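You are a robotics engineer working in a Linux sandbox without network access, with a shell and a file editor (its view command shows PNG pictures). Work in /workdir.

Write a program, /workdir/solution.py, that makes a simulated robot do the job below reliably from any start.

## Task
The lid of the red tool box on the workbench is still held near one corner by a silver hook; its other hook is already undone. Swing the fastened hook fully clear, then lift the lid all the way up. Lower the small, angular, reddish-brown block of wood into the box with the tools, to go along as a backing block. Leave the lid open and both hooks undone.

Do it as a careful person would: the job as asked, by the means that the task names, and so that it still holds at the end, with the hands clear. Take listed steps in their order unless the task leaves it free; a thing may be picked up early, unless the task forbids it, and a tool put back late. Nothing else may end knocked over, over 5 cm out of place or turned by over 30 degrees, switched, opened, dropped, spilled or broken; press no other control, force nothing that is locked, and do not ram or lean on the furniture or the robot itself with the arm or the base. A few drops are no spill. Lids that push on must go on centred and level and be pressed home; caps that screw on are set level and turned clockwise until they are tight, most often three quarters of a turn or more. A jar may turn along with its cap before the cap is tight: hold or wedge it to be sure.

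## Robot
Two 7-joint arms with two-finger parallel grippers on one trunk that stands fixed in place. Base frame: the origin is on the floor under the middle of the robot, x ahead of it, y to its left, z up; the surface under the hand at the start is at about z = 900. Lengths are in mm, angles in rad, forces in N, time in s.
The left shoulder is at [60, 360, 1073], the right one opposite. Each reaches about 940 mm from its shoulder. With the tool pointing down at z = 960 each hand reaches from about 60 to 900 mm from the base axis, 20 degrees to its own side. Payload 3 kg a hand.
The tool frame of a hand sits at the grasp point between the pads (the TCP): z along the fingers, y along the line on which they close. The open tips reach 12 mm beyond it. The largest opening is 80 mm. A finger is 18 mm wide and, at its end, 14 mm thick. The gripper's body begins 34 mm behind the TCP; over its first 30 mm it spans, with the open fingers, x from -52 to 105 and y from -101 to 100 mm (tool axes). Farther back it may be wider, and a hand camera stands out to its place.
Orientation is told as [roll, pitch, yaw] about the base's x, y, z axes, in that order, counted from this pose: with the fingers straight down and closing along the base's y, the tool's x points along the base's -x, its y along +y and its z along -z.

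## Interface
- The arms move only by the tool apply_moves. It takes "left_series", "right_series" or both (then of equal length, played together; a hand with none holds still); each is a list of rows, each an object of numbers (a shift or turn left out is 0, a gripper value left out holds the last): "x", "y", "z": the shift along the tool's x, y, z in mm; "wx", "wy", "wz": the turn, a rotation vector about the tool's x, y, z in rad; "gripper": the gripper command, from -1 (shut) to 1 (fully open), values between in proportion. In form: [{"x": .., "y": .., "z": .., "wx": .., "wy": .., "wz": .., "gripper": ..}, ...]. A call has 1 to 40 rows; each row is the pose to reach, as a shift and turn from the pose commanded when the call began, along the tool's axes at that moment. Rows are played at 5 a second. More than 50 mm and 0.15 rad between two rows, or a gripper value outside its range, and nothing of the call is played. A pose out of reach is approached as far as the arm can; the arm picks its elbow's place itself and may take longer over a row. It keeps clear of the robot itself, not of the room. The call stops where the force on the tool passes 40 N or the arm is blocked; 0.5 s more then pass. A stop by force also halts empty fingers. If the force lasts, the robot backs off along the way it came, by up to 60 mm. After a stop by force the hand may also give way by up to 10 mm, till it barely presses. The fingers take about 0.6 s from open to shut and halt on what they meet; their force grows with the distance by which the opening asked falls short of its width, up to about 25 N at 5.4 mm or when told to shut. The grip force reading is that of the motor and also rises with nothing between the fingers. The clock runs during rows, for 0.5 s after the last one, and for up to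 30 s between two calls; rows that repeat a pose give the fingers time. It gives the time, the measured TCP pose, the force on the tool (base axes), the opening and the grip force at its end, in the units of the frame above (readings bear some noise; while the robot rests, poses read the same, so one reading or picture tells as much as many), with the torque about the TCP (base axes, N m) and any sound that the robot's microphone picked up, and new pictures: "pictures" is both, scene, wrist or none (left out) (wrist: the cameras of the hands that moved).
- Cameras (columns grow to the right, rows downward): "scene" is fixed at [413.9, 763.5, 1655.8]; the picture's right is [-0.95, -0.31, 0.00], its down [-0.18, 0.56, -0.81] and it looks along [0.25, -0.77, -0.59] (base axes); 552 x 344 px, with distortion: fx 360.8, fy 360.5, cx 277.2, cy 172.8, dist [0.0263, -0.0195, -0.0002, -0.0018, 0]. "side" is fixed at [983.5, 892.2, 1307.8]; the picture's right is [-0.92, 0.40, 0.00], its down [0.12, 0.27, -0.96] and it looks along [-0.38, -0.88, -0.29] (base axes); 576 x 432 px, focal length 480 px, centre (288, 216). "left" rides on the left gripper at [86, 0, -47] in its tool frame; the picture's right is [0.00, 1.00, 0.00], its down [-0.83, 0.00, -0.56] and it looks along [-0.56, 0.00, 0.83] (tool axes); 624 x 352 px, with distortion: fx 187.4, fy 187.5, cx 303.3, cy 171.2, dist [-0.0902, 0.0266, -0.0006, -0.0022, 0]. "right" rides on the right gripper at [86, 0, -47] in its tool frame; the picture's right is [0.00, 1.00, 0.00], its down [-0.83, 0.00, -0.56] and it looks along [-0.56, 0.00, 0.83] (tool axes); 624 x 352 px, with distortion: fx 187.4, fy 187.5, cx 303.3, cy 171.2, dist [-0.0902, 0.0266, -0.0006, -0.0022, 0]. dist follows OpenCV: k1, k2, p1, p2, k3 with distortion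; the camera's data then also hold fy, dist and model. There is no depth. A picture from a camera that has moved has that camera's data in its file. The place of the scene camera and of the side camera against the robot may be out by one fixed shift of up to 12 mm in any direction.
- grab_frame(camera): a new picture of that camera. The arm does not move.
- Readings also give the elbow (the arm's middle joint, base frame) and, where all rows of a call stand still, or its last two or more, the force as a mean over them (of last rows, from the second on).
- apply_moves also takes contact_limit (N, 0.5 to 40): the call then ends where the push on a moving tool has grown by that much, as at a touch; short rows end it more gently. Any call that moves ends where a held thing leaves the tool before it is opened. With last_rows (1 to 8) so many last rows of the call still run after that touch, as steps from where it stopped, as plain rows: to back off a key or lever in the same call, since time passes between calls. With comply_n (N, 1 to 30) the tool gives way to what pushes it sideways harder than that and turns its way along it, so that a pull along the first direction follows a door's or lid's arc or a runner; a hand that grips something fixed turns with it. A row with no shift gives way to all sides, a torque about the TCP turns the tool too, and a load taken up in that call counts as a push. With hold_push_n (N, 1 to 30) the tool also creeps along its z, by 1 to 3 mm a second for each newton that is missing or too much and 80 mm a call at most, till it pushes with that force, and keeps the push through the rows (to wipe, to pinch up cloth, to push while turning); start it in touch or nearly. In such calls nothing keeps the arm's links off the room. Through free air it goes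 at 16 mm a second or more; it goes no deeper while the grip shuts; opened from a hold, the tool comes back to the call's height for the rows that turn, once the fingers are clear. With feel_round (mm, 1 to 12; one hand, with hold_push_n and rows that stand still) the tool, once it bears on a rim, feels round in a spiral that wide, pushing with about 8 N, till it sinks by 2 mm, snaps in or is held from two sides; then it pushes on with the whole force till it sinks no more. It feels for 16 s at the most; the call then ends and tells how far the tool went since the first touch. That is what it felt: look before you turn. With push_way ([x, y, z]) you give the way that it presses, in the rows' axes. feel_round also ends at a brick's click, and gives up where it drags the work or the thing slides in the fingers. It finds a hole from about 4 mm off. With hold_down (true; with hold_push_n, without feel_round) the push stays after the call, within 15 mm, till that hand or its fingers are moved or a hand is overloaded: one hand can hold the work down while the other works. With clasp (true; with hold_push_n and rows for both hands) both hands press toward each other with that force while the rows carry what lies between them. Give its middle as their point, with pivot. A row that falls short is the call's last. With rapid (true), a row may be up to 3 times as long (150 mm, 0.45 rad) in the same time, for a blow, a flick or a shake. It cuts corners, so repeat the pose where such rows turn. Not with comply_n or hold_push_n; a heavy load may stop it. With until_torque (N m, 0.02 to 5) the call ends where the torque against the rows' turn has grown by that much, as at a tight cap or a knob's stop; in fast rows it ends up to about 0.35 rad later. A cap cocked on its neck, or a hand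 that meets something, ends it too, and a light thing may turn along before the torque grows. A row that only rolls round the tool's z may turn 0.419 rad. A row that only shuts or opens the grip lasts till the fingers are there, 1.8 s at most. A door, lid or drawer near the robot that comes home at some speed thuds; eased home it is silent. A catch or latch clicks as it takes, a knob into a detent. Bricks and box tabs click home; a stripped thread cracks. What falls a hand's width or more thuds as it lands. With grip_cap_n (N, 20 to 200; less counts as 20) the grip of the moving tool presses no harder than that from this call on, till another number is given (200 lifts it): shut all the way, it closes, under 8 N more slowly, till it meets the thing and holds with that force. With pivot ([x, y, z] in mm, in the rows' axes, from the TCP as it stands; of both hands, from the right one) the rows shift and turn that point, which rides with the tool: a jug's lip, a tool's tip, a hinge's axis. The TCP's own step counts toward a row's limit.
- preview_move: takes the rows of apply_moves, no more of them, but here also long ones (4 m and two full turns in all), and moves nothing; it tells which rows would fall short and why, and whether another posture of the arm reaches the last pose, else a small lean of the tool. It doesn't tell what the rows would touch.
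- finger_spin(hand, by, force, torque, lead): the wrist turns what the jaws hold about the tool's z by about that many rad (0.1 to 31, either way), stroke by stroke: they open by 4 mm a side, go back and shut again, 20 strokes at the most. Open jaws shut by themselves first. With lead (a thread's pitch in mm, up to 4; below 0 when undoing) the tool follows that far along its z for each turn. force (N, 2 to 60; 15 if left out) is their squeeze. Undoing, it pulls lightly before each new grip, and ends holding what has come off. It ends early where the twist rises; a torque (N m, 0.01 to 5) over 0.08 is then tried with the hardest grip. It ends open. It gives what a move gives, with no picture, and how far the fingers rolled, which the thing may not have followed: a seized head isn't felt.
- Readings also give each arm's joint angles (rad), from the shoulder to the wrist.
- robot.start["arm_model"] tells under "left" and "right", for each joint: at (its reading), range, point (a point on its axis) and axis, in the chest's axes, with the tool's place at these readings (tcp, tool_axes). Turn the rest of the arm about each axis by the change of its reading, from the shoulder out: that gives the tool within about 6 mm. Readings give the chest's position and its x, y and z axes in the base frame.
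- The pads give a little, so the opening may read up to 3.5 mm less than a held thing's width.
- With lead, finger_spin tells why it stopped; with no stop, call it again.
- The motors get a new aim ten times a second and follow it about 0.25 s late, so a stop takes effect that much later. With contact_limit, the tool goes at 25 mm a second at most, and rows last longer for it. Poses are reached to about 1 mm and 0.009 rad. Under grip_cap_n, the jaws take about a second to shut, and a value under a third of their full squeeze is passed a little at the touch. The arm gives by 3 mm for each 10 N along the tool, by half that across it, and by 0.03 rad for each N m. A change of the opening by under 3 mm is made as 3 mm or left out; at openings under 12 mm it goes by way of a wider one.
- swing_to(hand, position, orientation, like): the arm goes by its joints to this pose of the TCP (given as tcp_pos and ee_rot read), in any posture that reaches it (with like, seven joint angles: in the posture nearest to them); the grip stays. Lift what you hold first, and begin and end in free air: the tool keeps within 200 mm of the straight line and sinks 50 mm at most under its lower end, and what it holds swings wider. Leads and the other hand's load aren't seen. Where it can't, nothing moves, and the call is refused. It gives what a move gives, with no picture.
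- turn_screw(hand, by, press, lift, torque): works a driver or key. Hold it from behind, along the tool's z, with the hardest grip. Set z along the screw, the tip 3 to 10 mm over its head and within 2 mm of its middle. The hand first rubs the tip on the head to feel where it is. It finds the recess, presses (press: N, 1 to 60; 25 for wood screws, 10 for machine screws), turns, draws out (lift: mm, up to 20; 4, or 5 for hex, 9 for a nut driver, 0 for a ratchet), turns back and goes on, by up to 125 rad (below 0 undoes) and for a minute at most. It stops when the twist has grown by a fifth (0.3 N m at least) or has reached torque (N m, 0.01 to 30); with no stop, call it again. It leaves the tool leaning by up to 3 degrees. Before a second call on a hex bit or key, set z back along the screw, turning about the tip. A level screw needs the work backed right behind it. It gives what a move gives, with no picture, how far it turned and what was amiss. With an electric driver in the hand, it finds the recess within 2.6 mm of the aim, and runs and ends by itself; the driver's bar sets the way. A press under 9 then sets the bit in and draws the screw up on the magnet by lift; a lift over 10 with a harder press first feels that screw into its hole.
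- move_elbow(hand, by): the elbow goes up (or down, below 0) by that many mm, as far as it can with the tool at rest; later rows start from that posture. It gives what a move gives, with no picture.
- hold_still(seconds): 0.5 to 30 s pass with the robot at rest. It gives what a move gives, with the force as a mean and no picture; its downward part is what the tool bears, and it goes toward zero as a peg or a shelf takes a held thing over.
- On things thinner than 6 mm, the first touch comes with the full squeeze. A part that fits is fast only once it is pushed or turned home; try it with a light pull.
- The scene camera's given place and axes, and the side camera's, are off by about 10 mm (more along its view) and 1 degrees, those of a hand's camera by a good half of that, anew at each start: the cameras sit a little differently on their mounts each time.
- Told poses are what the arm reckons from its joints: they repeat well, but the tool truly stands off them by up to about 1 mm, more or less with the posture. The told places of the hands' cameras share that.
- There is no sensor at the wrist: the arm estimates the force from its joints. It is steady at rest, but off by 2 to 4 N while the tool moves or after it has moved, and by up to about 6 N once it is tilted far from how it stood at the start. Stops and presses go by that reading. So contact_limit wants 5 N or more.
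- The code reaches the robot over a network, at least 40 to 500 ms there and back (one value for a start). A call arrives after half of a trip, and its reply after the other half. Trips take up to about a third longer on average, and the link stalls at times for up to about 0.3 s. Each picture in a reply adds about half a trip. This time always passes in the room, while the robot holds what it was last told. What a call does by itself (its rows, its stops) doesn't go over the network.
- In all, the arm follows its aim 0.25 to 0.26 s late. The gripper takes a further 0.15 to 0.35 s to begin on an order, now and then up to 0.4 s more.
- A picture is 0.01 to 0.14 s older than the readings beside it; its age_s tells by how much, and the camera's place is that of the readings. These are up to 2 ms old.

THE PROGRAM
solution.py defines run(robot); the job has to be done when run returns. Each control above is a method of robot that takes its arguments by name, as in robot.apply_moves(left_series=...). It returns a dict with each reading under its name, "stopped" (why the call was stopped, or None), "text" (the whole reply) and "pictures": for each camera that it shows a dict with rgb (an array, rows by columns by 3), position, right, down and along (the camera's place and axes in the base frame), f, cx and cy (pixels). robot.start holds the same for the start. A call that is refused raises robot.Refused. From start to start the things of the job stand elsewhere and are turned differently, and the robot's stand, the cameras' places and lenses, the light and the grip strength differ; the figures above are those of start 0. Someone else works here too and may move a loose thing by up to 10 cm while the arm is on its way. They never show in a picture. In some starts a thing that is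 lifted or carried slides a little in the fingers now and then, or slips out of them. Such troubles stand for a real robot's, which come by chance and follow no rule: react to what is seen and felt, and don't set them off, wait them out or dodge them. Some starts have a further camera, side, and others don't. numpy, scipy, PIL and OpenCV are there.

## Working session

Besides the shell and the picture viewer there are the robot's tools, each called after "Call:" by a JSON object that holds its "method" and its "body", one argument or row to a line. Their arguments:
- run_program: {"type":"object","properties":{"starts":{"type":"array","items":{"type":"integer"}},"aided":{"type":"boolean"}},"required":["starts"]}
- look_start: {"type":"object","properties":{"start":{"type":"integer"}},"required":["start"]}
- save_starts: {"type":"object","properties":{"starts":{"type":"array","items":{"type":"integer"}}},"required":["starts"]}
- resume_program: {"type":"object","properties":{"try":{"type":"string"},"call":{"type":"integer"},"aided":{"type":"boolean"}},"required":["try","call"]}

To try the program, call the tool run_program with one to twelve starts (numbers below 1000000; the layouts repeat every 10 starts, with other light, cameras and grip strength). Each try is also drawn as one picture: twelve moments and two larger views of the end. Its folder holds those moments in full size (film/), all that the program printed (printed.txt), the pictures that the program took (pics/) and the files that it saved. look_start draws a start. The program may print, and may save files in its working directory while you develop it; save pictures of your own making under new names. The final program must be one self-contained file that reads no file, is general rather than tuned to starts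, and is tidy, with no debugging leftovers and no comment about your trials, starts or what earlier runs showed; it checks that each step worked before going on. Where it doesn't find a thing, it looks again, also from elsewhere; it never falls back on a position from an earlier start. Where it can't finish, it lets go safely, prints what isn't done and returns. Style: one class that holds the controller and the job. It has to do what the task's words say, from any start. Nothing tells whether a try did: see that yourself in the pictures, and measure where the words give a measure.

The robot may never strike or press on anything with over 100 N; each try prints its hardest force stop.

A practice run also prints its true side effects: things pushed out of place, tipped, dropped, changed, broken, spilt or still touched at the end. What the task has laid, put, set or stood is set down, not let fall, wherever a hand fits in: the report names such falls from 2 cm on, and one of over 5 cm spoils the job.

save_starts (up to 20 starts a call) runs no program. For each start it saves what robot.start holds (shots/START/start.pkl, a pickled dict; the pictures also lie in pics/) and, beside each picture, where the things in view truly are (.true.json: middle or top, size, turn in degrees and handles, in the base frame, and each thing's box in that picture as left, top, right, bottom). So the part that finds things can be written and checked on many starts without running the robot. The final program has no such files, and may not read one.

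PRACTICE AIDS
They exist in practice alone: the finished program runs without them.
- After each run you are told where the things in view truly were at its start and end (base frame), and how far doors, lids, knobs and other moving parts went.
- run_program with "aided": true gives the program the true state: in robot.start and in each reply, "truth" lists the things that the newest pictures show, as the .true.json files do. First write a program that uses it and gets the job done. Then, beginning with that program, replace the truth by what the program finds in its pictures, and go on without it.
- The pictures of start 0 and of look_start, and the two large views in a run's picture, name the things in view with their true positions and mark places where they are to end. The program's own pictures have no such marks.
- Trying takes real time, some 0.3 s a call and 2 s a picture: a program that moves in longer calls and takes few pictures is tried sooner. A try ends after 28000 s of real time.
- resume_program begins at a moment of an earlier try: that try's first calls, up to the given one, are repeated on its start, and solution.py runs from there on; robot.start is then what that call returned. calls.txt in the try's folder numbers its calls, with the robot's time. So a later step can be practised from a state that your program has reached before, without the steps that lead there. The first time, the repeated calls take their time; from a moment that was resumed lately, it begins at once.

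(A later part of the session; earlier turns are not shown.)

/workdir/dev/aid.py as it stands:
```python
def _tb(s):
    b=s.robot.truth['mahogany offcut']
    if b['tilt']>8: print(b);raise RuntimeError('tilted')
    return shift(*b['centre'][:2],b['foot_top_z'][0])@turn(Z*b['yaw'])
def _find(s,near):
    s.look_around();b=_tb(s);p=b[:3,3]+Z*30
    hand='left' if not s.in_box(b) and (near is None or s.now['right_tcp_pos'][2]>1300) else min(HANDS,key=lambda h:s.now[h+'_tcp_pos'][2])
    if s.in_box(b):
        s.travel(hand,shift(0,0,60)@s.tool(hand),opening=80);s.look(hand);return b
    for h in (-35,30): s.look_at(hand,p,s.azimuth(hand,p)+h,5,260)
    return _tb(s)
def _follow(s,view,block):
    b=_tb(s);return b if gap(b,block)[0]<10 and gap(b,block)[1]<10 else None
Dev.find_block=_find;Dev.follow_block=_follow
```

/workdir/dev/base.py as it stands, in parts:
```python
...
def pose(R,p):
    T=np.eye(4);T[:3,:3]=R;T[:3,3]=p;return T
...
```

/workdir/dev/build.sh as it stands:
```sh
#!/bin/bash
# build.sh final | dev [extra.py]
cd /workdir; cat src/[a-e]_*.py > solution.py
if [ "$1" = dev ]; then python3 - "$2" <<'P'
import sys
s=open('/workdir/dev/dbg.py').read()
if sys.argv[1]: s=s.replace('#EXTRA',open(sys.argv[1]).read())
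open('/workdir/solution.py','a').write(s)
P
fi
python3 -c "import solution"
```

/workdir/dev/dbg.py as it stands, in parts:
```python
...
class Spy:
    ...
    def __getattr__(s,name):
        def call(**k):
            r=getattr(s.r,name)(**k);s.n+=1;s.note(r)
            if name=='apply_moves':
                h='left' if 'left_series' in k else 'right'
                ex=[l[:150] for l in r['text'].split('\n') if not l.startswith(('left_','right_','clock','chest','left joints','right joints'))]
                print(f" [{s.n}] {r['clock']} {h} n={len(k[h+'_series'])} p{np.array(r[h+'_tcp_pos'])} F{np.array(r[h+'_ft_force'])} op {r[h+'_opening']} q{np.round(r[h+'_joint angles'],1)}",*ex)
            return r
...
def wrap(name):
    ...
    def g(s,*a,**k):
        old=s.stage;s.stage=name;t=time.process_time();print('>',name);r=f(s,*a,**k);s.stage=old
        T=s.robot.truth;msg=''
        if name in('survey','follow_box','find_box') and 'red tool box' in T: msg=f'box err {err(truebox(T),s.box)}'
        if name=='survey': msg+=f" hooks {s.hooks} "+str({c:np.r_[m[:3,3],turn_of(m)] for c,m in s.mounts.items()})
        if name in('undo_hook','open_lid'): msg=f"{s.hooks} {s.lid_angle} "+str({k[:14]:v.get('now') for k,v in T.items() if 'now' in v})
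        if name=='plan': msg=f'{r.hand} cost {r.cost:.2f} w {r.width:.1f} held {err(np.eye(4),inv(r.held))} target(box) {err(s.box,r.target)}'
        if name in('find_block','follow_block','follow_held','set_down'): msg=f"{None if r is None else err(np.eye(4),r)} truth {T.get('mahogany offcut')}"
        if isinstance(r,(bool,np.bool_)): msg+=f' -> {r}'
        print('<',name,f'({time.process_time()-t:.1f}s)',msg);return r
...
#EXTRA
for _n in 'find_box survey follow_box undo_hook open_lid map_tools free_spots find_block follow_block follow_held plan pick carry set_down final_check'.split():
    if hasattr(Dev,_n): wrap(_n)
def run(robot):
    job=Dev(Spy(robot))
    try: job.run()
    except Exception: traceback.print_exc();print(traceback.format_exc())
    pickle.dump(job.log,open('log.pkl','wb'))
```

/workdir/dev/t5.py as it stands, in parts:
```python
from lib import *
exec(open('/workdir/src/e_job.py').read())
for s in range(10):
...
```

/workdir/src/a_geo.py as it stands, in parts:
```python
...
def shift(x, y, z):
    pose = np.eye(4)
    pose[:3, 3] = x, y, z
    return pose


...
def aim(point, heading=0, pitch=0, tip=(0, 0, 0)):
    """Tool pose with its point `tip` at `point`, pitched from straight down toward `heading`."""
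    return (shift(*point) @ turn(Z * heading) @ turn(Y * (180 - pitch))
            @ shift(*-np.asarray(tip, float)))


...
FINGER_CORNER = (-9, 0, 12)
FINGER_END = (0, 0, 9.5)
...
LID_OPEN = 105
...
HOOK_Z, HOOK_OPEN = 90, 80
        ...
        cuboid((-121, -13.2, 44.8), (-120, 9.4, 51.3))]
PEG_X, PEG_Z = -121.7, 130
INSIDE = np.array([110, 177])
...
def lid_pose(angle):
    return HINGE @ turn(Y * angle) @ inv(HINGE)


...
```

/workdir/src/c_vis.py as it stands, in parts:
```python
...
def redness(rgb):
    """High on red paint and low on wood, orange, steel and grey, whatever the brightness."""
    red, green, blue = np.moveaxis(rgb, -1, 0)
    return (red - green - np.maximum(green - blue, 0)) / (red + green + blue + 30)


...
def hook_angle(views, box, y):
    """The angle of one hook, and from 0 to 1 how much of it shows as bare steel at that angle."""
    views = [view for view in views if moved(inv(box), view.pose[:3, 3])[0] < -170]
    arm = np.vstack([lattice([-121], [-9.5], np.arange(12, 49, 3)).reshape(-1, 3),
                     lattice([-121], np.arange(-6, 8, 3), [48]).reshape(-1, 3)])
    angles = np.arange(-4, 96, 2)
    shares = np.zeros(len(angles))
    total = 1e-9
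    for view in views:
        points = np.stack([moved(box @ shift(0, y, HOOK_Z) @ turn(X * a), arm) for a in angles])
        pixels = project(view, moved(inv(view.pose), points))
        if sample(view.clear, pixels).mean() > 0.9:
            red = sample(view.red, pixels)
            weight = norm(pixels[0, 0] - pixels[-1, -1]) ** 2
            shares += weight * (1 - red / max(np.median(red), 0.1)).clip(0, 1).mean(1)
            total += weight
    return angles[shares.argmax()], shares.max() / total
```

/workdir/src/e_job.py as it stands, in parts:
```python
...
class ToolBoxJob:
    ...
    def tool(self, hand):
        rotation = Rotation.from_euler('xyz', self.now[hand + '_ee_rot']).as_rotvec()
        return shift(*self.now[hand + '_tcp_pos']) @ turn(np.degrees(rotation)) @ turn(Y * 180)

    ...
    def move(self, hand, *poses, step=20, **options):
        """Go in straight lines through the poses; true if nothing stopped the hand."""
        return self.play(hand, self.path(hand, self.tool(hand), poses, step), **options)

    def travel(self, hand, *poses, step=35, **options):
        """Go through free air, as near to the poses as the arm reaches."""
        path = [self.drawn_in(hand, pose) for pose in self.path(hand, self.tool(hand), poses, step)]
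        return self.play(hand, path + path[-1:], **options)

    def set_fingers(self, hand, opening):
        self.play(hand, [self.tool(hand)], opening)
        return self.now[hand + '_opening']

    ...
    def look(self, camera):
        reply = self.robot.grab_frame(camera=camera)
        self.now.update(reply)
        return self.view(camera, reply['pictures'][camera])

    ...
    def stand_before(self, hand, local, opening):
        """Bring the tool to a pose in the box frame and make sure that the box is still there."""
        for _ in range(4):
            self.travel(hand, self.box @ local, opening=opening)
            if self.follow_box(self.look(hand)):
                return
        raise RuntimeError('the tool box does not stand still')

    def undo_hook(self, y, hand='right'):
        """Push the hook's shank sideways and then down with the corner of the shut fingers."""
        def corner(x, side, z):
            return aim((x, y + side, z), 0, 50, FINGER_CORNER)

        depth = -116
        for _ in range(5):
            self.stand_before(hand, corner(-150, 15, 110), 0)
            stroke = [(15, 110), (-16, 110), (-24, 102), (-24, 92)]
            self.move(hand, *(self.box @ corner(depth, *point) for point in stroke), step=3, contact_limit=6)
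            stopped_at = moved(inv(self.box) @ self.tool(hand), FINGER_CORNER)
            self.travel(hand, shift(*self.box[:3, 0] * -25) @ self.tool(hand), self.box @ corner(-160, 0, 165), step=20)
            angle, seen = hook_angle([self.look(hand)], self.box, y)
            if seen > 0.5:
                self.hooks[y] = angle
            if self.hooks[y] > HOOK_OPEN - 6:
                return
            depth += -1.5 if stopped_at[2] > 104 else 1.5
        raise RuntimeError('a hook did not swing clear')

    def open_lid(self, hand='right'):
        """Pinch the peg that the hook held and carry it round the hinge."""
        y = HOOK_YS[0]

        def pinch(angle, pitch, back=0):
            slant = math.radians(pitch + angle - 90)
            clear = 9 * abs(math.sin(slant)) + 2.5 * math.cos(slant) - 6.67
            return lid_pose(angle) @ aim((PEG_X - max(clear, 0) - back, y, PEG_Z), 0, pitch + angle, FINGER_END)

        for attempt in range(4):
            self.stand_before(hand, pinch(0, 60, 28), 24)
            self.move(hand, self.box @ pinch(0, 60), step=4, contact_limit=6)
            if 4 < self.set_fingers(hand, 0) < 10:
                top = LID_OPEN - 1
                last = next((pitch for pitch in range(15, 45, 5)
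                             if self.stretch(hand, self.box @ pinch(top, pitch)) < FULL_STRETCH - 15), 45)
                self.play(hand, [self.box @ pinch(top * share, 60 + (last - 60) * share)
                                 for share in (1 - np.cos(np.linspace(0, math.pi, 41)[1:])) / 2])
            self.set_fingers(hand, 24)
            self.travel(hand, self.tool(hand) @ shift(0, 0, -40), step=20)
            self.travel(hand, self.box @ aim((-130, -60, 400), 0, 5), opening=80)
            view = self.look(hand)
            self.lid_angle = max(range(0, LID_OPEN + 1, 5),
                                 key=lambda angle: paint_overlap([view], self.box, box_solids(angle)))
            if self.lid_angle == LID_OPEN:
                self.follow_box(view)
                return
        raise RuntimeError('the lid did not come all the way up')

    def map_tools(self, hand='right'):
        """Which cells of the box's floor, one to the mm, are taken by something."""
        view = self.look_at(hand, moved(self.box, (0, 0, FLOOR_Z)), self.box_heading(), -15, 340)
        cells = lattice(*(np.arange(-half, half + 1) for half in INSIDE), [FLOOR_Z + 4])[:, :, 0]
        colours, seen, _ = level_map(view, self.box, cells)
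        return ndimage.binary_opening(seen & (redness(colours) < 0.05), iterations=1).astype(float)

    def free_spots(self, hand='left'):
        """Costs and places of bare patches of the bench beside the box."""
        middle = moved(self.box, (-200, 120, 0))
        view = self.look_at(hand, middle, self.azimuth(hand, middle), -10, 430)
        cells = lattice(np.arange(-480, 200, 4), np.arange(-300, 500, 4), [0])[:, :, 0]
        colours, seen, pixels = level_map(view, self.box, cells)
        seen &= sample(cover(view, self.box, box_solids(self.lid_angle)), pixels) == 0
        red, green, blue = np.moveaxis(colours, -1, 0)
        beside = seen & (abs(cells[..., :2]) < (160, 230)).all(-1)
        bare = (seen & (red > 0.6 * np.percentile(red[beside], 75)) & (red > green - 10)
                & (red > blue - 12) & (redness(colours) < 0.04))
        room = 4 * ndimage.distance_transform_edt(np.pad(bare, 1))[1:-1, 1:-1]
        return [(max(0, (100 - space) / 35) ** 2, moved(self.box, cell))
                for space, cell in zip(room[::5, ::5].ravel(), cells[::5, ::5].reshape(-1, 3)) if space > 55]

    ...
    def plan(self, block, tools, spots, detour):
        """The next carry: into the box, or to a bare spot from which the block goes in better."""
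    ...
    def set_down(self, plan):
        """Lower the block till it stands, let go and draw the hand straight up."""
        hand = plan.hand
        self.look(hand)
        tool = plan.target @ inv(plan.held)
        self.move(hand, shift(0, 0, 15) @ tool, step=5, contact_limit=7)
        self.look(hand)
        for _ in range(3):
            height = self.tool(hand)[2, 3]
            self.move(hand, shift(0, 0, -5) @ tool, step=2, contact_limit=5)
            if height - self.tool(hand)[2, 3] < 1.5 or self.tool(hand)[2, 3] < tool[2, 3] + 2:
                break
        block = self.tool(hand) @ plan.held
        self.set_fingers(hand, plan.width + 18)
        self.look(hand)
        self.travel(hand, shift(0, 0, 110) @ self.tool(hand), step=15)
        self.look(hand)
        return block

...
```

Call:
{"method": "resume_program", "body": {
  "try": "008_start20",
  "call": 20,
  "aided": true
}}

```text
start 20: the program ran to its end; ended at 56 s after 36 calls; force stops 0; side effects: tool box lid was not taken as far as it goes; picture: runs/009_start20/film.png
truly, at the start (base frame, mm): right tool box hook middle [501.0, -145.0, 1007.0], turned to 0.0 degrees (shut 0.0, open 80.0); red tool box lid middle [659.0, -159.0, 1049.0], turned to -0.0 degrees (shut 0.0, open 105.0); mahogany offcut middle [882.0, 373.0, 933.0], turned -180.0 degrees; red tool box middle [659.0, -160.0, 957.0], turned -47.0 degrees; left tool box hook middle [637.0, -17.0, 988.0], turned to 80.0 degrees (shut 0.0, open 80.0)
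truly, at the end (base frame, mm): right tool box hook middle [492.0, -154.0, 994.0], turned to 59.8 degrees (shut 0.0, open 80.0); red tool box lid middle [659.0, -159.0, 1049.0], turned to -0.0 degrees (shut 0.0, open 105.0); mahogany offcut middle [882.0, 373.0, 933.0], turned -180.0 degrees; red tool box middle [659.0, -160.0, 957.0], turned -47.0 degrees; left tool box hook middle [637.0, -17.0, 988.0], turned to 80.0 degrees (shut 0.0, open 80.0); blue bar clamp handle middle [424.0, 13.0, 747.0], turned to -0.0 degrees (shut 0.0, open 360.0); blue bar clamp jaw middle [463.0, 53.0, 734.0], slid to 0.0 (shut 0.0, open 420.0); blue bar clamp pad middle [491.0, 80.0, 747.0], slid to -0.0 (shut 0.0, open 25.0); grey bar clamp handle middle [402.0, 6.0, 608.0], turned to 0.0 degrees (shut 0.0, open 360.0)
truly, parts that move: right tool box hook turns from 0 (shut) to 80 (open) degrees: 0 at the start, 0 to 59.8 on the way, 59.8 at the end; red tool box lid turns from 0 (shut) to 105 (open) degrees: -0 at the start, -0 to -0 on the way, -0 at the end; left tool box hook turns from 0 (shut) to 80 (open) degrees: 80 at the start, 80 to 80 on the way, 80 at the end; outer handscrew handle turns from 0 (shut) to 360 (open) degrees: -0 at the start, -0 to -0 on the way, -0 at the end; blue bar clamp pad slides from 0 (shut) to 25 (open) mm: -0 at the start, -0 to -0 on the way, -0 at the end; blue bar clamp handle turns from 0 (shut) to 360 (open) degrees: -0 at the start, -0 to -0 on the way, -0 at the end; blue bar clamp jaw slides from 0 (shut) to 420 (open) mm: 0 at the start, 0 to 0 on the way, 0 at the end; grey bar clamp handle turns from 0 (shut) to 360 (open) degrees: 0 at the start, 0 to 0 on the way, 0 at the end
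 [2] 35.3 right n=5 p[ 483.4  -98.3 1010.7] F[-2.2  0.7  0.8] op 0.0 q[-0.8 -0.3  1.5  2.4 -0.8  1.   2.1]
 [3] 38.3 right n=12 p[ 507.9 -123.4 1010.9] F[-2.9  0.3  0.5] op 0.0 q[-0.9 -0.6  1.5  2.4 -0.4  0.7  1.8]
12 [-117.   -87.6  110. ] [-0.6 -0.3  1. ] 0.0
10 [-115.3  -90.3  110. ] [-0.7 -1.8  1.8] 0.0
8 [-115.9  -91.9  110.1] [-0.9  0.3  0.3] 0.0
6 [-116.5  -93.5  109.8] [0.3 1.1 0.7] 4.6
4 [-116.2  -95.8  109.2] [-1.7  2.   0. ] 14.5
2 [-115.4  -98.3  110.7] [-2.2  1.1 -0.2] 23.1
0 [-116.5 -100.   109.9] [-1.2 -0.8  0.7] 30.3
-2 [-116.1 -102.5  110. ] [-2.2 -0.8  0.2] 37.1
-4 [-115.5 -103.4  110.7] [-1.8 -0.6  0.5] 38.7
-6 [-115.7 -106.   109.5] [-1.9  0.9  0.8] 45.1
-8 [-116.5 -107.9  109.7] [-0.5  1.   0.4] 47.8
-10 [-116.1 -109.7  110.7] [-3.2  2.5  0.2] 49.4
-12 [-115.8 -112.9  109.8] [-1.6  0.7 -1.3] 55.5
-14 [-116.  -113.9  109.7] [-1.2  1.2 -0.2] 56.1
-16 [-116.2 -116.1  110.1] [-2.   0.4  0.2] 57.5
-18 [-116.  -118.2  109.9] [-0.9  0.6  0.1] 59.8
 [36] 56.2 right n=3 p[ 451.5 -115.6 1031.1] F[-3.  -1.7 -0.6] op 0.0 q[-0.6 -0.6  1.3  2.5 -0.4  0.8  1.8]
```

```bash
cd /workdir/src; python3 - <<'E'
p='c_vis.py';s=open(p).read()
s=s.replace("angles = np.arange(-4, 96, 2)","angles = np.arange(-16, 100, 2)")
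s=s.replace("    return angles[shares.argmax()], shares.max() / total","    return np.average(angles, weights=(shares - 0.7 * shares.max()).clip(1e-9)), shares.max() / total")
open(p,'w').write(s)
p='e_job.py';s=open(p).read()
s=s.replace('''    def set_fingers(self''','''    def touch(self, hand, pose, way):
        """Creep along `way` till the hand meets something, which is expected at `pose`.

        Gives how far past that pose the hand got. An early stop counts only if it comes twice.
        """
        past = -math.inf
        for _ in range(4):
            self.move(hand, shift(*way * 6) @ pose, step=1.5, contact_limit=5)
            before, past = past, (self.tool(hand)[:3, 3] - pose[:3, 3]) @ way
            if past > -1.5 or past - before < 0.8:
                break
        return past

    def set_fingers(self''')
a=s.index("    def undo_hook");b=s.index("    def open_lid")
s=s[:a]+'''    def feel_front(self, hand, local):
        """Touch the box's front, as expected at this pose in its frame, and correct its place."""
        self.move(hand, self.box @ shift(-7, 0, 0) @ local, step=5, contact_limit=8)
        past = self.touch(hand, self.box @ local, self.box[:3, 0])
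        if abs(past) < 5:
            self.box = self.box @ shift(past, 0, 0)
        return abs(past) < 5

    def undo_hook(self, y, hand='right'):
        """Push the hook's shank sideways and then down with the corner of the shut fingers."""
        def corner(out, side, z):
            return aim((FRONT_X - out, y + side, z), 0, 50, FINGER_CORNER)

        for _ in range(5):
            self.stand_before(hand, corner(37, 15, 112), 0)
            if self.feel_front(hand, corner(0, 15, 112)):
                sweep = [(15, 112), (-16, 112), (-25, 103)]
                self.move(hand, *(self.box @ corner(3, *point) for point in sweep), step=3, contact_limit=12)
                self.move(hand, self.box @ corner(3, -25, 92), step=1.5, contact_limit=7)
            self.travel(hand, shift(*self.box[:3, 0] * -25) @ self.tool(hand), self.box @ corner(45, 0, 165), step=20)
            angle, seen = hook_angle([self.look(hand)], self.box, y)
            if seen > 0.5:
                self.hooks[y] = angle
            if self.hooks[y] > HOOK_OPEN - 5:
                return
        raise RuntimeError('a hook did not swing clear')

'''+s[b:]
a=s.index("        def pinch(");b=s.index("                top = LID_OPEN")
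s=s[:a]+'''        def pinch(angle, pitch, out=1.5):
            slant = math.radians(pitch + angle - 90)
            out += 9 * max(abs(math.sin(slant)), 0.5) + 2.2
            return lid_pose(angle) @ aim((FRONT_X - out, y, PEG_Z), 0, pitch + angle, FINGER_END)

        for attempt in range(4):
            self.stand_before(hand, pinch(0, 60, 30), 24)
            if not self.feel_front(hand, pinch(0, 60, 0)):
                continue
            self.move(hand, self.box @ pinch(0, 60))
            if 4 < self.set_fingers(hand, 0) < 10:
'''+s[b:]
s=s.replace('''        return ndimage.binary_opening(seen & (redness(colours) < 0.05), iterations=1).astype(float)''','''        red, green, blue = np.moveaxis(colours, -1, 0)
        paint, yellow = redness(colours), (green - blue) / np.maximum(red - blue, 20)
        taken = (paint < 0.3 * np.median(paint)) | (yellow > np.median(yellow) + 0.22)
        return ndimage.binary_opening(seen & taken).astype(float)''')
a=s.index("        for _ in range(3):\n            height");b=s.index("        block = self.tool(hand) @ plan.held")
s=s[:a]+"        self.touch(hand, tool, -Z)\n"+s[b:]
s=s.replace("self.move(hand, shift(0, 0, 15) @ tool, step=5, contact_limit=7)","self.move(hand, shift(0, 0, 8) @ tool, step=5, contact_limit=7)")
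open(p,'w').write(s)
p='a_geo.py';s=open(p).read()
s=s.replace("PEG_X, PEG_Z = -121.7, 130","FRONT_X, PEG_Z = -113, 130")
open(p,'w').write(s)
p='../dev/dbg.py';s=open(p).read()
s=s.replace("if name in('survey','follow_box','find_box')","if name=='touch': msg=f'past {r:.1f}'\n        if name in('survey','follow_box','find_box','feel_front')").replace("for _n in 'find_box","for _n in 'touch feel_front find_box").replace("ex=[l[:150]","ex=[l[:90]")
s=s.replace("""msg=f"{s.hooks} {s.lid_angle} "+str({k[:14]:v.get('now') for k,v in T.items() if 'now' in v})""","""msg=f"{np.array(list(s.hooks.values()))} {s.lid_angle} "+str({k[:14]:v.get('now') for k,v in T.items() if 'now' in v and 'box' in k})""").replace("""f" hooks {s.hooks} \"""","""f" hooks {np.array(list(s.hooks.values()))} \"""")
s=s.replace("truth {T.get('mahogany offcut')}","truth {list(T.get('mahogany offcut',{}).values())[1:]}")
s=s.replace("    pickle.dump(job.log","    print('.'*1500)\n    pickle.dump(job.log")
open(p,'w').write(s)
E
../dev/build.sh dev /workdir/dev/aid.py
```

```text
(no output)
```

Call:
{"method": "run_program", "body": {
  "starts": [22,23,24,25],
  "aided": true
}}

```text
start 22: the program ran to its end; ended at 194 s after 103 calls; force stops 0; side effects: none; picture: runs/010_start22/film.png
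truly, at the start (base frame, mm): right tool box hook middle [351.0, 22.0, 1007.0], turned to 0.0 degrees (shut 0.0, open 80.0); red tool box lid middle [501.0, -26.0, 1049.0], turned to -0.0 degrees (shut 0.0, open 105.0); mahogany offcut middle [834.0, 386.0, 933.0], turned -114.0 degrees; red tool box middle [501.0, -26.0, 957.0], turned -59.0 degrees; left tool box hook middle [511.0, 118.0, 988.0], turned to 80.0 degrees (shut 0.0, open 80.0); fret spacing card middle [776.0, 212.0, 902.0], turned 163.0 degrees
truly, at the end (base frame, mm): right tool box hook middle [339.0, 15.0, 988.0], turned to 80.0 degrees (shut 0.0, open 80.0); red tool box lid middle [592.0, -178.0, 1118.0], turned to 105.0 degrees (shut 0.0, open 105.0); mahogany offcut middle [538.0, -15.0, 943.0], turned -122.0 degrees; red tool box middle [501.0, -26.0, 957.0], turned -59.0 degrees
truly, parts that move: right tool box hook turns from 0 (shut) to 80 (open) degrees: 0 at the start, 0 to 80 on the way, 80 at the end; red tool box lid turns from 0 (shut) to 105 (open) degrees: -0 at the start, -0 to 105 on the way, 105 at the end; left tool box hook turns from 0 (shut) to 80 (open) degrees: 80 at the start, 80 to 80 on the way, 80 at the end; blue bar clamp pad slides from 0 (shut) to 25 (open) mm: -0 at the start, -0 to -0 on the way, -0 at the end; blue bar clamp handle turns from 0 (shut) to 360 (open) degrees: -0 at the start, -0 to -0 on the way, -0 at the end; blue bar clamp jaw slides from 0 (shut) to 420 (open) mm: 0 at the start, 0 to 0 on the way, 0 at the end; grey bar clamp handle turns from 0 (shut) to 360 (open) degrees: 0 at the start, 0 to 0 on the way, 0 at the end; grey bar clamp pad slides from 0 (shut) to 25 (open) mm: 0 at the start, 0 to 0 on the way, 0 at the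 end
p 53.6 q[ 0.3  0.3  0.4  2.  -0.1  0.9  1.3] stopped in row 3 (left hand): the force on the tool changed by as much as was asked; the c
 [96] 185.1 left n=13 p[533.7  -5.  961.9] F[ 0.   1.7 -0.1] op 53.6 q[ 0.3  0.3  0.4  2.  -0.1  0.9  1.3] stopped in row 4 (left hand): the force on the tool changed by as much as was asked; the c
< touch (0.0s) past -13.3
 [97] 186.3 left n=1 p[533.7  -5.  961.8] F[-0.3  1.2 -0.5] op 71.5 q[ 0.3  0.3  0.4  2.  -0.1  0.9  1.3]
 [99] 188.8 left n=9 p[ 533.2   -4.4 1071.2] F[0.8 2.4 0. ] op 71.5 q[ 0.3  0.2  0.4  1.9 -0.1  1.1  1.2]
< set_down (0.1s) [ 529.1   -5.9  915.9    0.1    0.  -122.3] truth [[538.0, -15.0, 943.0], [95.0, 57.0, 61.0], -122.0, 20, [900.0, 985.0]]
> find_block
{'name': 'mahogany offcut', 'centre': [538.0, -15.0, 943.0], 'size': [95.0, 57.0, 61.0], 'yaw': -122.0, 'tilt': 20, 'foot_top_z': [900.0, 985.0]}
Not done: tilted
 [103] 194.0 left n=20 p[ 328.3  360.4 1331.3] F[ 2.   0.5 -1.1] op 71.5 q[ 0.2 -0.8 -0.1  2.1 -0.1  1.9  0.1]
....................................................................................................................................................................................................................................................................................................................................................................................................................................................................................................................................................................................................................................................................................................................................................................................................................................................................................................................................................................................................................................................................................................................................................................................................................................................................................................................................................................................................................................................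........................................................................................................

start 23: the program ran to its end; ended at 175 s after 99 calls; force stops 0; side effects: none; picture: runs/010_start23/film.png
truly, at the start (base frame, mm): right tool box hook middle [554.0, -73.0, 1007.0], turned to 0.0 degrees (shut 0.0, open 80.0); red tool box lid middle [682.0, -166.0, 1049.0], turned to -0.0 degrees (shut 0.0, open 105.0); mahogany offcut middle [850.0, 255.0, 933.0], turned -149.0 degrees; red tool box middle [682.0, -166.0, 957.0], turned -77.0 degrees; left tool box hook middle [737.0, -32.0, 988.0], turned to 80.0 degrees (shut 0.0, open 80.0)
truly, at the end (base frame, mm): right tool box hook middle [544.0, -76.0, 988.0], turned to 80.0 degrees (shut 0.0, open 80.0); red tool box lid middle [724.0, -339.0, 1118.0], turned to 105.0 degrees (shut 0.0, open 105.0); mahogany offcut middle [781.0, -149.0, 939.0], turned -141.0 degrees; red tool box middle [684.0, -166.0, 957.0], turned -77.0 degrees
truly, parts that move: right tool box hook turns from 0 (shut) to 80 (open) degrees: 0 at the start, 0 to 80 on the way, 80 at the end; red tool box lid turns from 0 (shut) to 105 (open) degrees: -0 at the start, -0 to 105 on the way, 105 at the end; left tool box hook turns from 0 (shut) to 80 (open) degrees: 80 at the start, 80 to 80 on the way, 80 at the end; outer handscrew handle turns from 0 (shut) to 360 (open) degrees: -0 at the start, -0 to -0 on the way, -0 at the end; handscrew jaw turns from -12 (shut) to 38 (open) degrees: -0 at the start, -0 to -0 on the way, -0 at the end; inner handscrew handle turns from 0 (shut) to 360 (open) degrees: -0 at the start, -0 to -0 on the way, 0 at the end; blue bar clamp handle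 turns from 0 (shut) to 360 (open) degrees: -0 at the start, -0 to -0 on the way, -0 at the end; blue bar clamp pad slides from 0 (shut) to 25 (open) mm: -0 at the start, -0 to -0 on the way, -0 at the end
7  0.7 -0.5  1.4  0.4  0.9 -0.1] stopped in row 4 (right hand): the force on the tool changed by as much as was asked; the 
 [92] 166.0 right n=9 p[ 780.3 -144.8  956.7] F[ 0.8 -0.4  3.3] op 53.6 q[ 0.7  0.7 -0.5  1.4  0.4  0.9 -0.1] stopped in row 4 (right hand): the force on the tool changed by as much as was asked; the 
< touch (0.0s) past -7.2
 [93] 167.2 right n=1 p[ 780.3 -144.8  956.7] F[ 0.6 -1.   2.5] op 70.6 q[ 0.7  0.7 -0.5  1.4  0.4  0.9 -0.1]
 [95] 169.7 right n=9 p[ 780.  -145.8 1066.2] F[ 0.5 -0.9  1.9] op 70.6 q[ 0.7  0.6 -0.5  1.3  0.3  1.1 -0.1]
< set_down (0.1s) [ 775.6 -144.1  910.7    0.1    0.1 -141.1] truth [[781.0, -149.0, 939.0], [95.0, 57.0, 61.0], -141.0, 10, [903.0, 975.0]]
> find_block
{'name': 'mahogany offcut', 'centre': [781.0, -149.0, 939.0], 'size': [95.0, 57.0, 61.0], 'yaw': -141.0, 'tilt': 10, 'foot_top_z': [903.0, 975.0]}
Not done: tilted
 [99] 175.1 right n=22 p[ 331.2 -361.9 1333.3] F[-0.4 -0.3  2.7] op 70.6 q[ 0.7 -0.9 -0.3  2.1 -0.3  1.9  0.4]
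............................................................................................................................................................................................................................................................................................................................................................................................................................................................................................................................................................................................................................................................................................................................................................................................................................................................................................................................................................................................................................................................................................................................................................................................................................................................................................................................................................................................................................................................................................................................................................

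start 24: the program ran to its end; ended at 184 s after 97 calls; force stops 0; side effects: none; picture: runs/010_start24/film.png
truly, at the start (base frame, mm): right tool box hook middle [544.0, -219.0, 1007.0], turned to 0.0 degrees (shut 0.0, open 80.0); red tool box lid middle [699.0, -251.0, 1049.0], turned to -0.0 degrees (shut 0.0, open 105.0); mahogany offcut middle [835.0, 295.0, 933.0], turned -43.0 degrees; red tool box middle [699.0, -251.0, 957.0], turned -53.0 degrees; left tool box hook middle [693.0, -106.0, 988.0], turned to 80.0 degrees (shut 0.0, open 80.0)
truly, at the end (base frame, mm): right tool box hook middle [534.0, -227.0, 988.0], turned to 80.0 degrees (shut 0.0, open 80.0); red tool box lid middle [806.0, -392.0, 1118.0], turned to 105.0 degrees (shut 0.0, open 105.0); mahogany offcut middle [769.0, -226.0, 938.0], turned -31.0 degrees; red tool box middle [699.0, -251.0, 957.0], turned -53.0 degrees
truly, parts that move: right tool box hook turns from 0 (shut) to 80 (open) degrees: 0 at the start, 0 to 80 on the way, 80 at the end; red tool box lid turns from 0 (shut) to 105 (open) degrees: -0 at the start, -0 to 105 on the way, 105 at the end; left tool box hook turns from 0 (shut) to 80 (open) degrees: 80 at the start, 80 to 80 on the way, 80 at the end; outer handscrew handle turns from 0 (shut) to 360 (open) degrees: -0 at the start, -0 to -0 on the way, -0 at the end; handscrew jaw turns from -12 (shut) to 38 (open) degrees: -0 at the start, -0 to -0 on the way, -0 at the end; inner handscrew handle turns from 0 (shut) to 360 (open) degrees: -0 at the start, -0 to -0 on the way, 0 at the end; blue bar clamp pad slides from 0 (shut) to 25 (open) mm: -0 at the start, -0 to -0 on the way, -0 at the end; blue bar clamp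 handle turns from 0 (shut) to 360 (open) degrees: -0 at the start, -0 to -0 on the way, -0 at the end
1 -1.   1.9  1.4  1.   1.3  0.7] stopped in row 4 (right hand): the force on the tool changed by as much as was asked; the 
 [90] 174.4 right n=12 p[ 752.3 -215.1  960.2] F[-0.3 -1.1  2.5] op 53.5 q[-2.1 -1.   1.9  1.4  1.   1.3  0.7] stopped in row 4 (right hand): the force on the tool changed by as much as was asked; the 
< touch (0.0s) past -11.1
 [91] 175.7 right n=1 p[ 752.3 -215.   960.2] F[ 0.  -1.1  2.1] op 71.5 q[-2.1 -1.   1.9  1.4  1.   1.3  0.7]
 [93] 178.3 right n=9 p[ 751.4 -215.2 1070.4] F[ 0.6 -1.2 -0.4] op 71.5 q[-2.2 -0.9  1.8  1.3  0.9  1.5  0.7]
< set_down (0.1s) [ 753.6 -219.7  914.2   -0.2    0.1  -25.3] truth [[769.0, -226.0, 938.0], [95.0, 57.0, 61.0], -31.0, 33, [885.0, 991.0]]
> find_block
{'name': 'mahogany offcut', 'centre': [769.0, -226.0, 938.0], 'size': [95.0, 57.0, 61.0], 'yaw': -31.0, 'tilt': 33, 'foot_top_z': [885.0, 991.0]}
Not done: tilted
 [97] 183.8 right n=20 p[ 329.5 -360.1 1331.6] F[ 0.7 -1.   1.2] op 71.5 q[-0.9 -0.9  0.4  2.1  0.4  2.  -0.5]
..................................................................................................................................................................................................................................................................................................................................................................................................................................................................................................................................................................................................................................................................................................................................................................................................................................................................................................................................................................................................................................................................................................................................................................................................................................................................................................................................................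..........................................................................................................................................................................................................

start 25: the program ran to its end; ended at 208 s after 117 calls; force stops 0; side effects: none; picture: runs/010_start25/film.png
truly, at the start (base frame, mm): right tool box hook middle [567.0, -108.0, 1007.0], turned to 0.0 degrees (shut 0.0, open 80.0); red tool box lid middle [715.0, -166.0, 1049.0], turned to -0.0 degrees (shut 0.0, open 105.0); mahogany offcut middle [917.0, 320.0, 933.0], turned -150.0 degrees; red tool box middle [715.0, -166.0, 957.0], turned -63.0 degrees
truly, at the end (base frame, mm): right tool box hook middle [556.0, -115.0, 988.0], turned to 80.0 degrees (shut 0.0, open 80.0); red tool box lid middle [796.0, -324.0, 1118.0], turned to 105.0 degrees (shut 0.0, open 105.0); mahogany offcut middle [758.0, -153.0, 942.0], turned -125.0 degrees; red tool box middle [715.0, -166.0, 957.0], turned -63.0 degrees
truly, parts that move: right tool box hook turns from 0 (shut) to 80 (open) degrees: 0 at the start, 0 to 80 on the way, 80 at the end; red tool box lid turns from 0 (shut) to 105 (open) degrees: -0 at the start, -0 to 105 on the way, 105 at the end; left tool box hook turns from 0 (shut) to 80 (open) degrees: 80 at the start, 80 to 80 on the way, 80 at the end; outer handscrew handle turns from 0 (shut) to 360 (open) degrees: -0 at the start, -0 to -0 on the way, -0 at the end; handscrew jaw turns from -12 (shut) to 38 (open) degrees: -0 at the start, -0 to -0 on the way, -0 at the end; inner handscrew handle turns from 0 (shut) to 360 (open) degrees: -0 at the start, -0 to -0 on the way, 0 at the end; blue bar clamp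 pad slides from 0 (shut) to 25 (open) mm: -0 at the start, -0 to -0 on the way, -0 at the end; blue bar clamp handle turns from 0 (shut) to 360 (open) degrees: -0 at the start, -0 to -0 on the way, -0 at the end
 -0.5  1.4  0.3  1.1 -0.4] stopped in row 4 (right hand): the force on the tool changed by as much as was asked; the 
 [110] 198.2 right n=14 p[ 755.5 -143.9  961.5] F[-0.7 -1.3  0.4] op 53.5 q[ 0.6  0.7 -0.5  1.4  0.3  1.1 -0.4] stopped in row 4 (right hand): the force on the tool changed by as much as was asked; the 
< touch (0.0s) past -14.1
 [111] 199.4 right n=1 p[ 755.5 -143.9  961.3] F[-1.  -1.  -0.1] op 71.5 q[ 0.6  0.7 -0.5  1.4  0.3  1.1 -0.4]
 [113] 202.0 right n=9 p[ 755.5 -143.1 1071.5] F[-0.4 -1.2  0.2] op 71.5 q[ 0.6  0.7 -0.5  1.2  0.3  1.4 -0.3]
< set_down (0.2s) [ 750.7 -144.3  915.5   -0.     0.3 -127.2] truth [[758.0, -153.0, 942.0], [95.0, 57.0, 61.0], -125.0, 19, [901.0, 984.0]]
> find_block
{'name': 'mahogany offcut', 'centre': [758.0, -153.0, 942.0], 'size': [95.0, 57.0, 61.0], 'yaw': -125.0, 'tilt': 19, 'foot_top_z': [901.0, 984.0]}
Not done: tilted
 [117] 207.5 right n=21 p[ 329.8 -362.  1329.9] F[ 0.2 -0.7  0.1] op 71.5 q[ 0.6 -0.9 -0.3  2.1 -0.2  1.9  0.3]
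............................................................................................................................................................................................................................................................................................................................................................................................................................................................................................................................................................................................................................................................................................................................................................................................................................................................................................................................................................................................................................................................................................................................................................................................................................................................................................................................................................................................................................................................................................................................................................
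```

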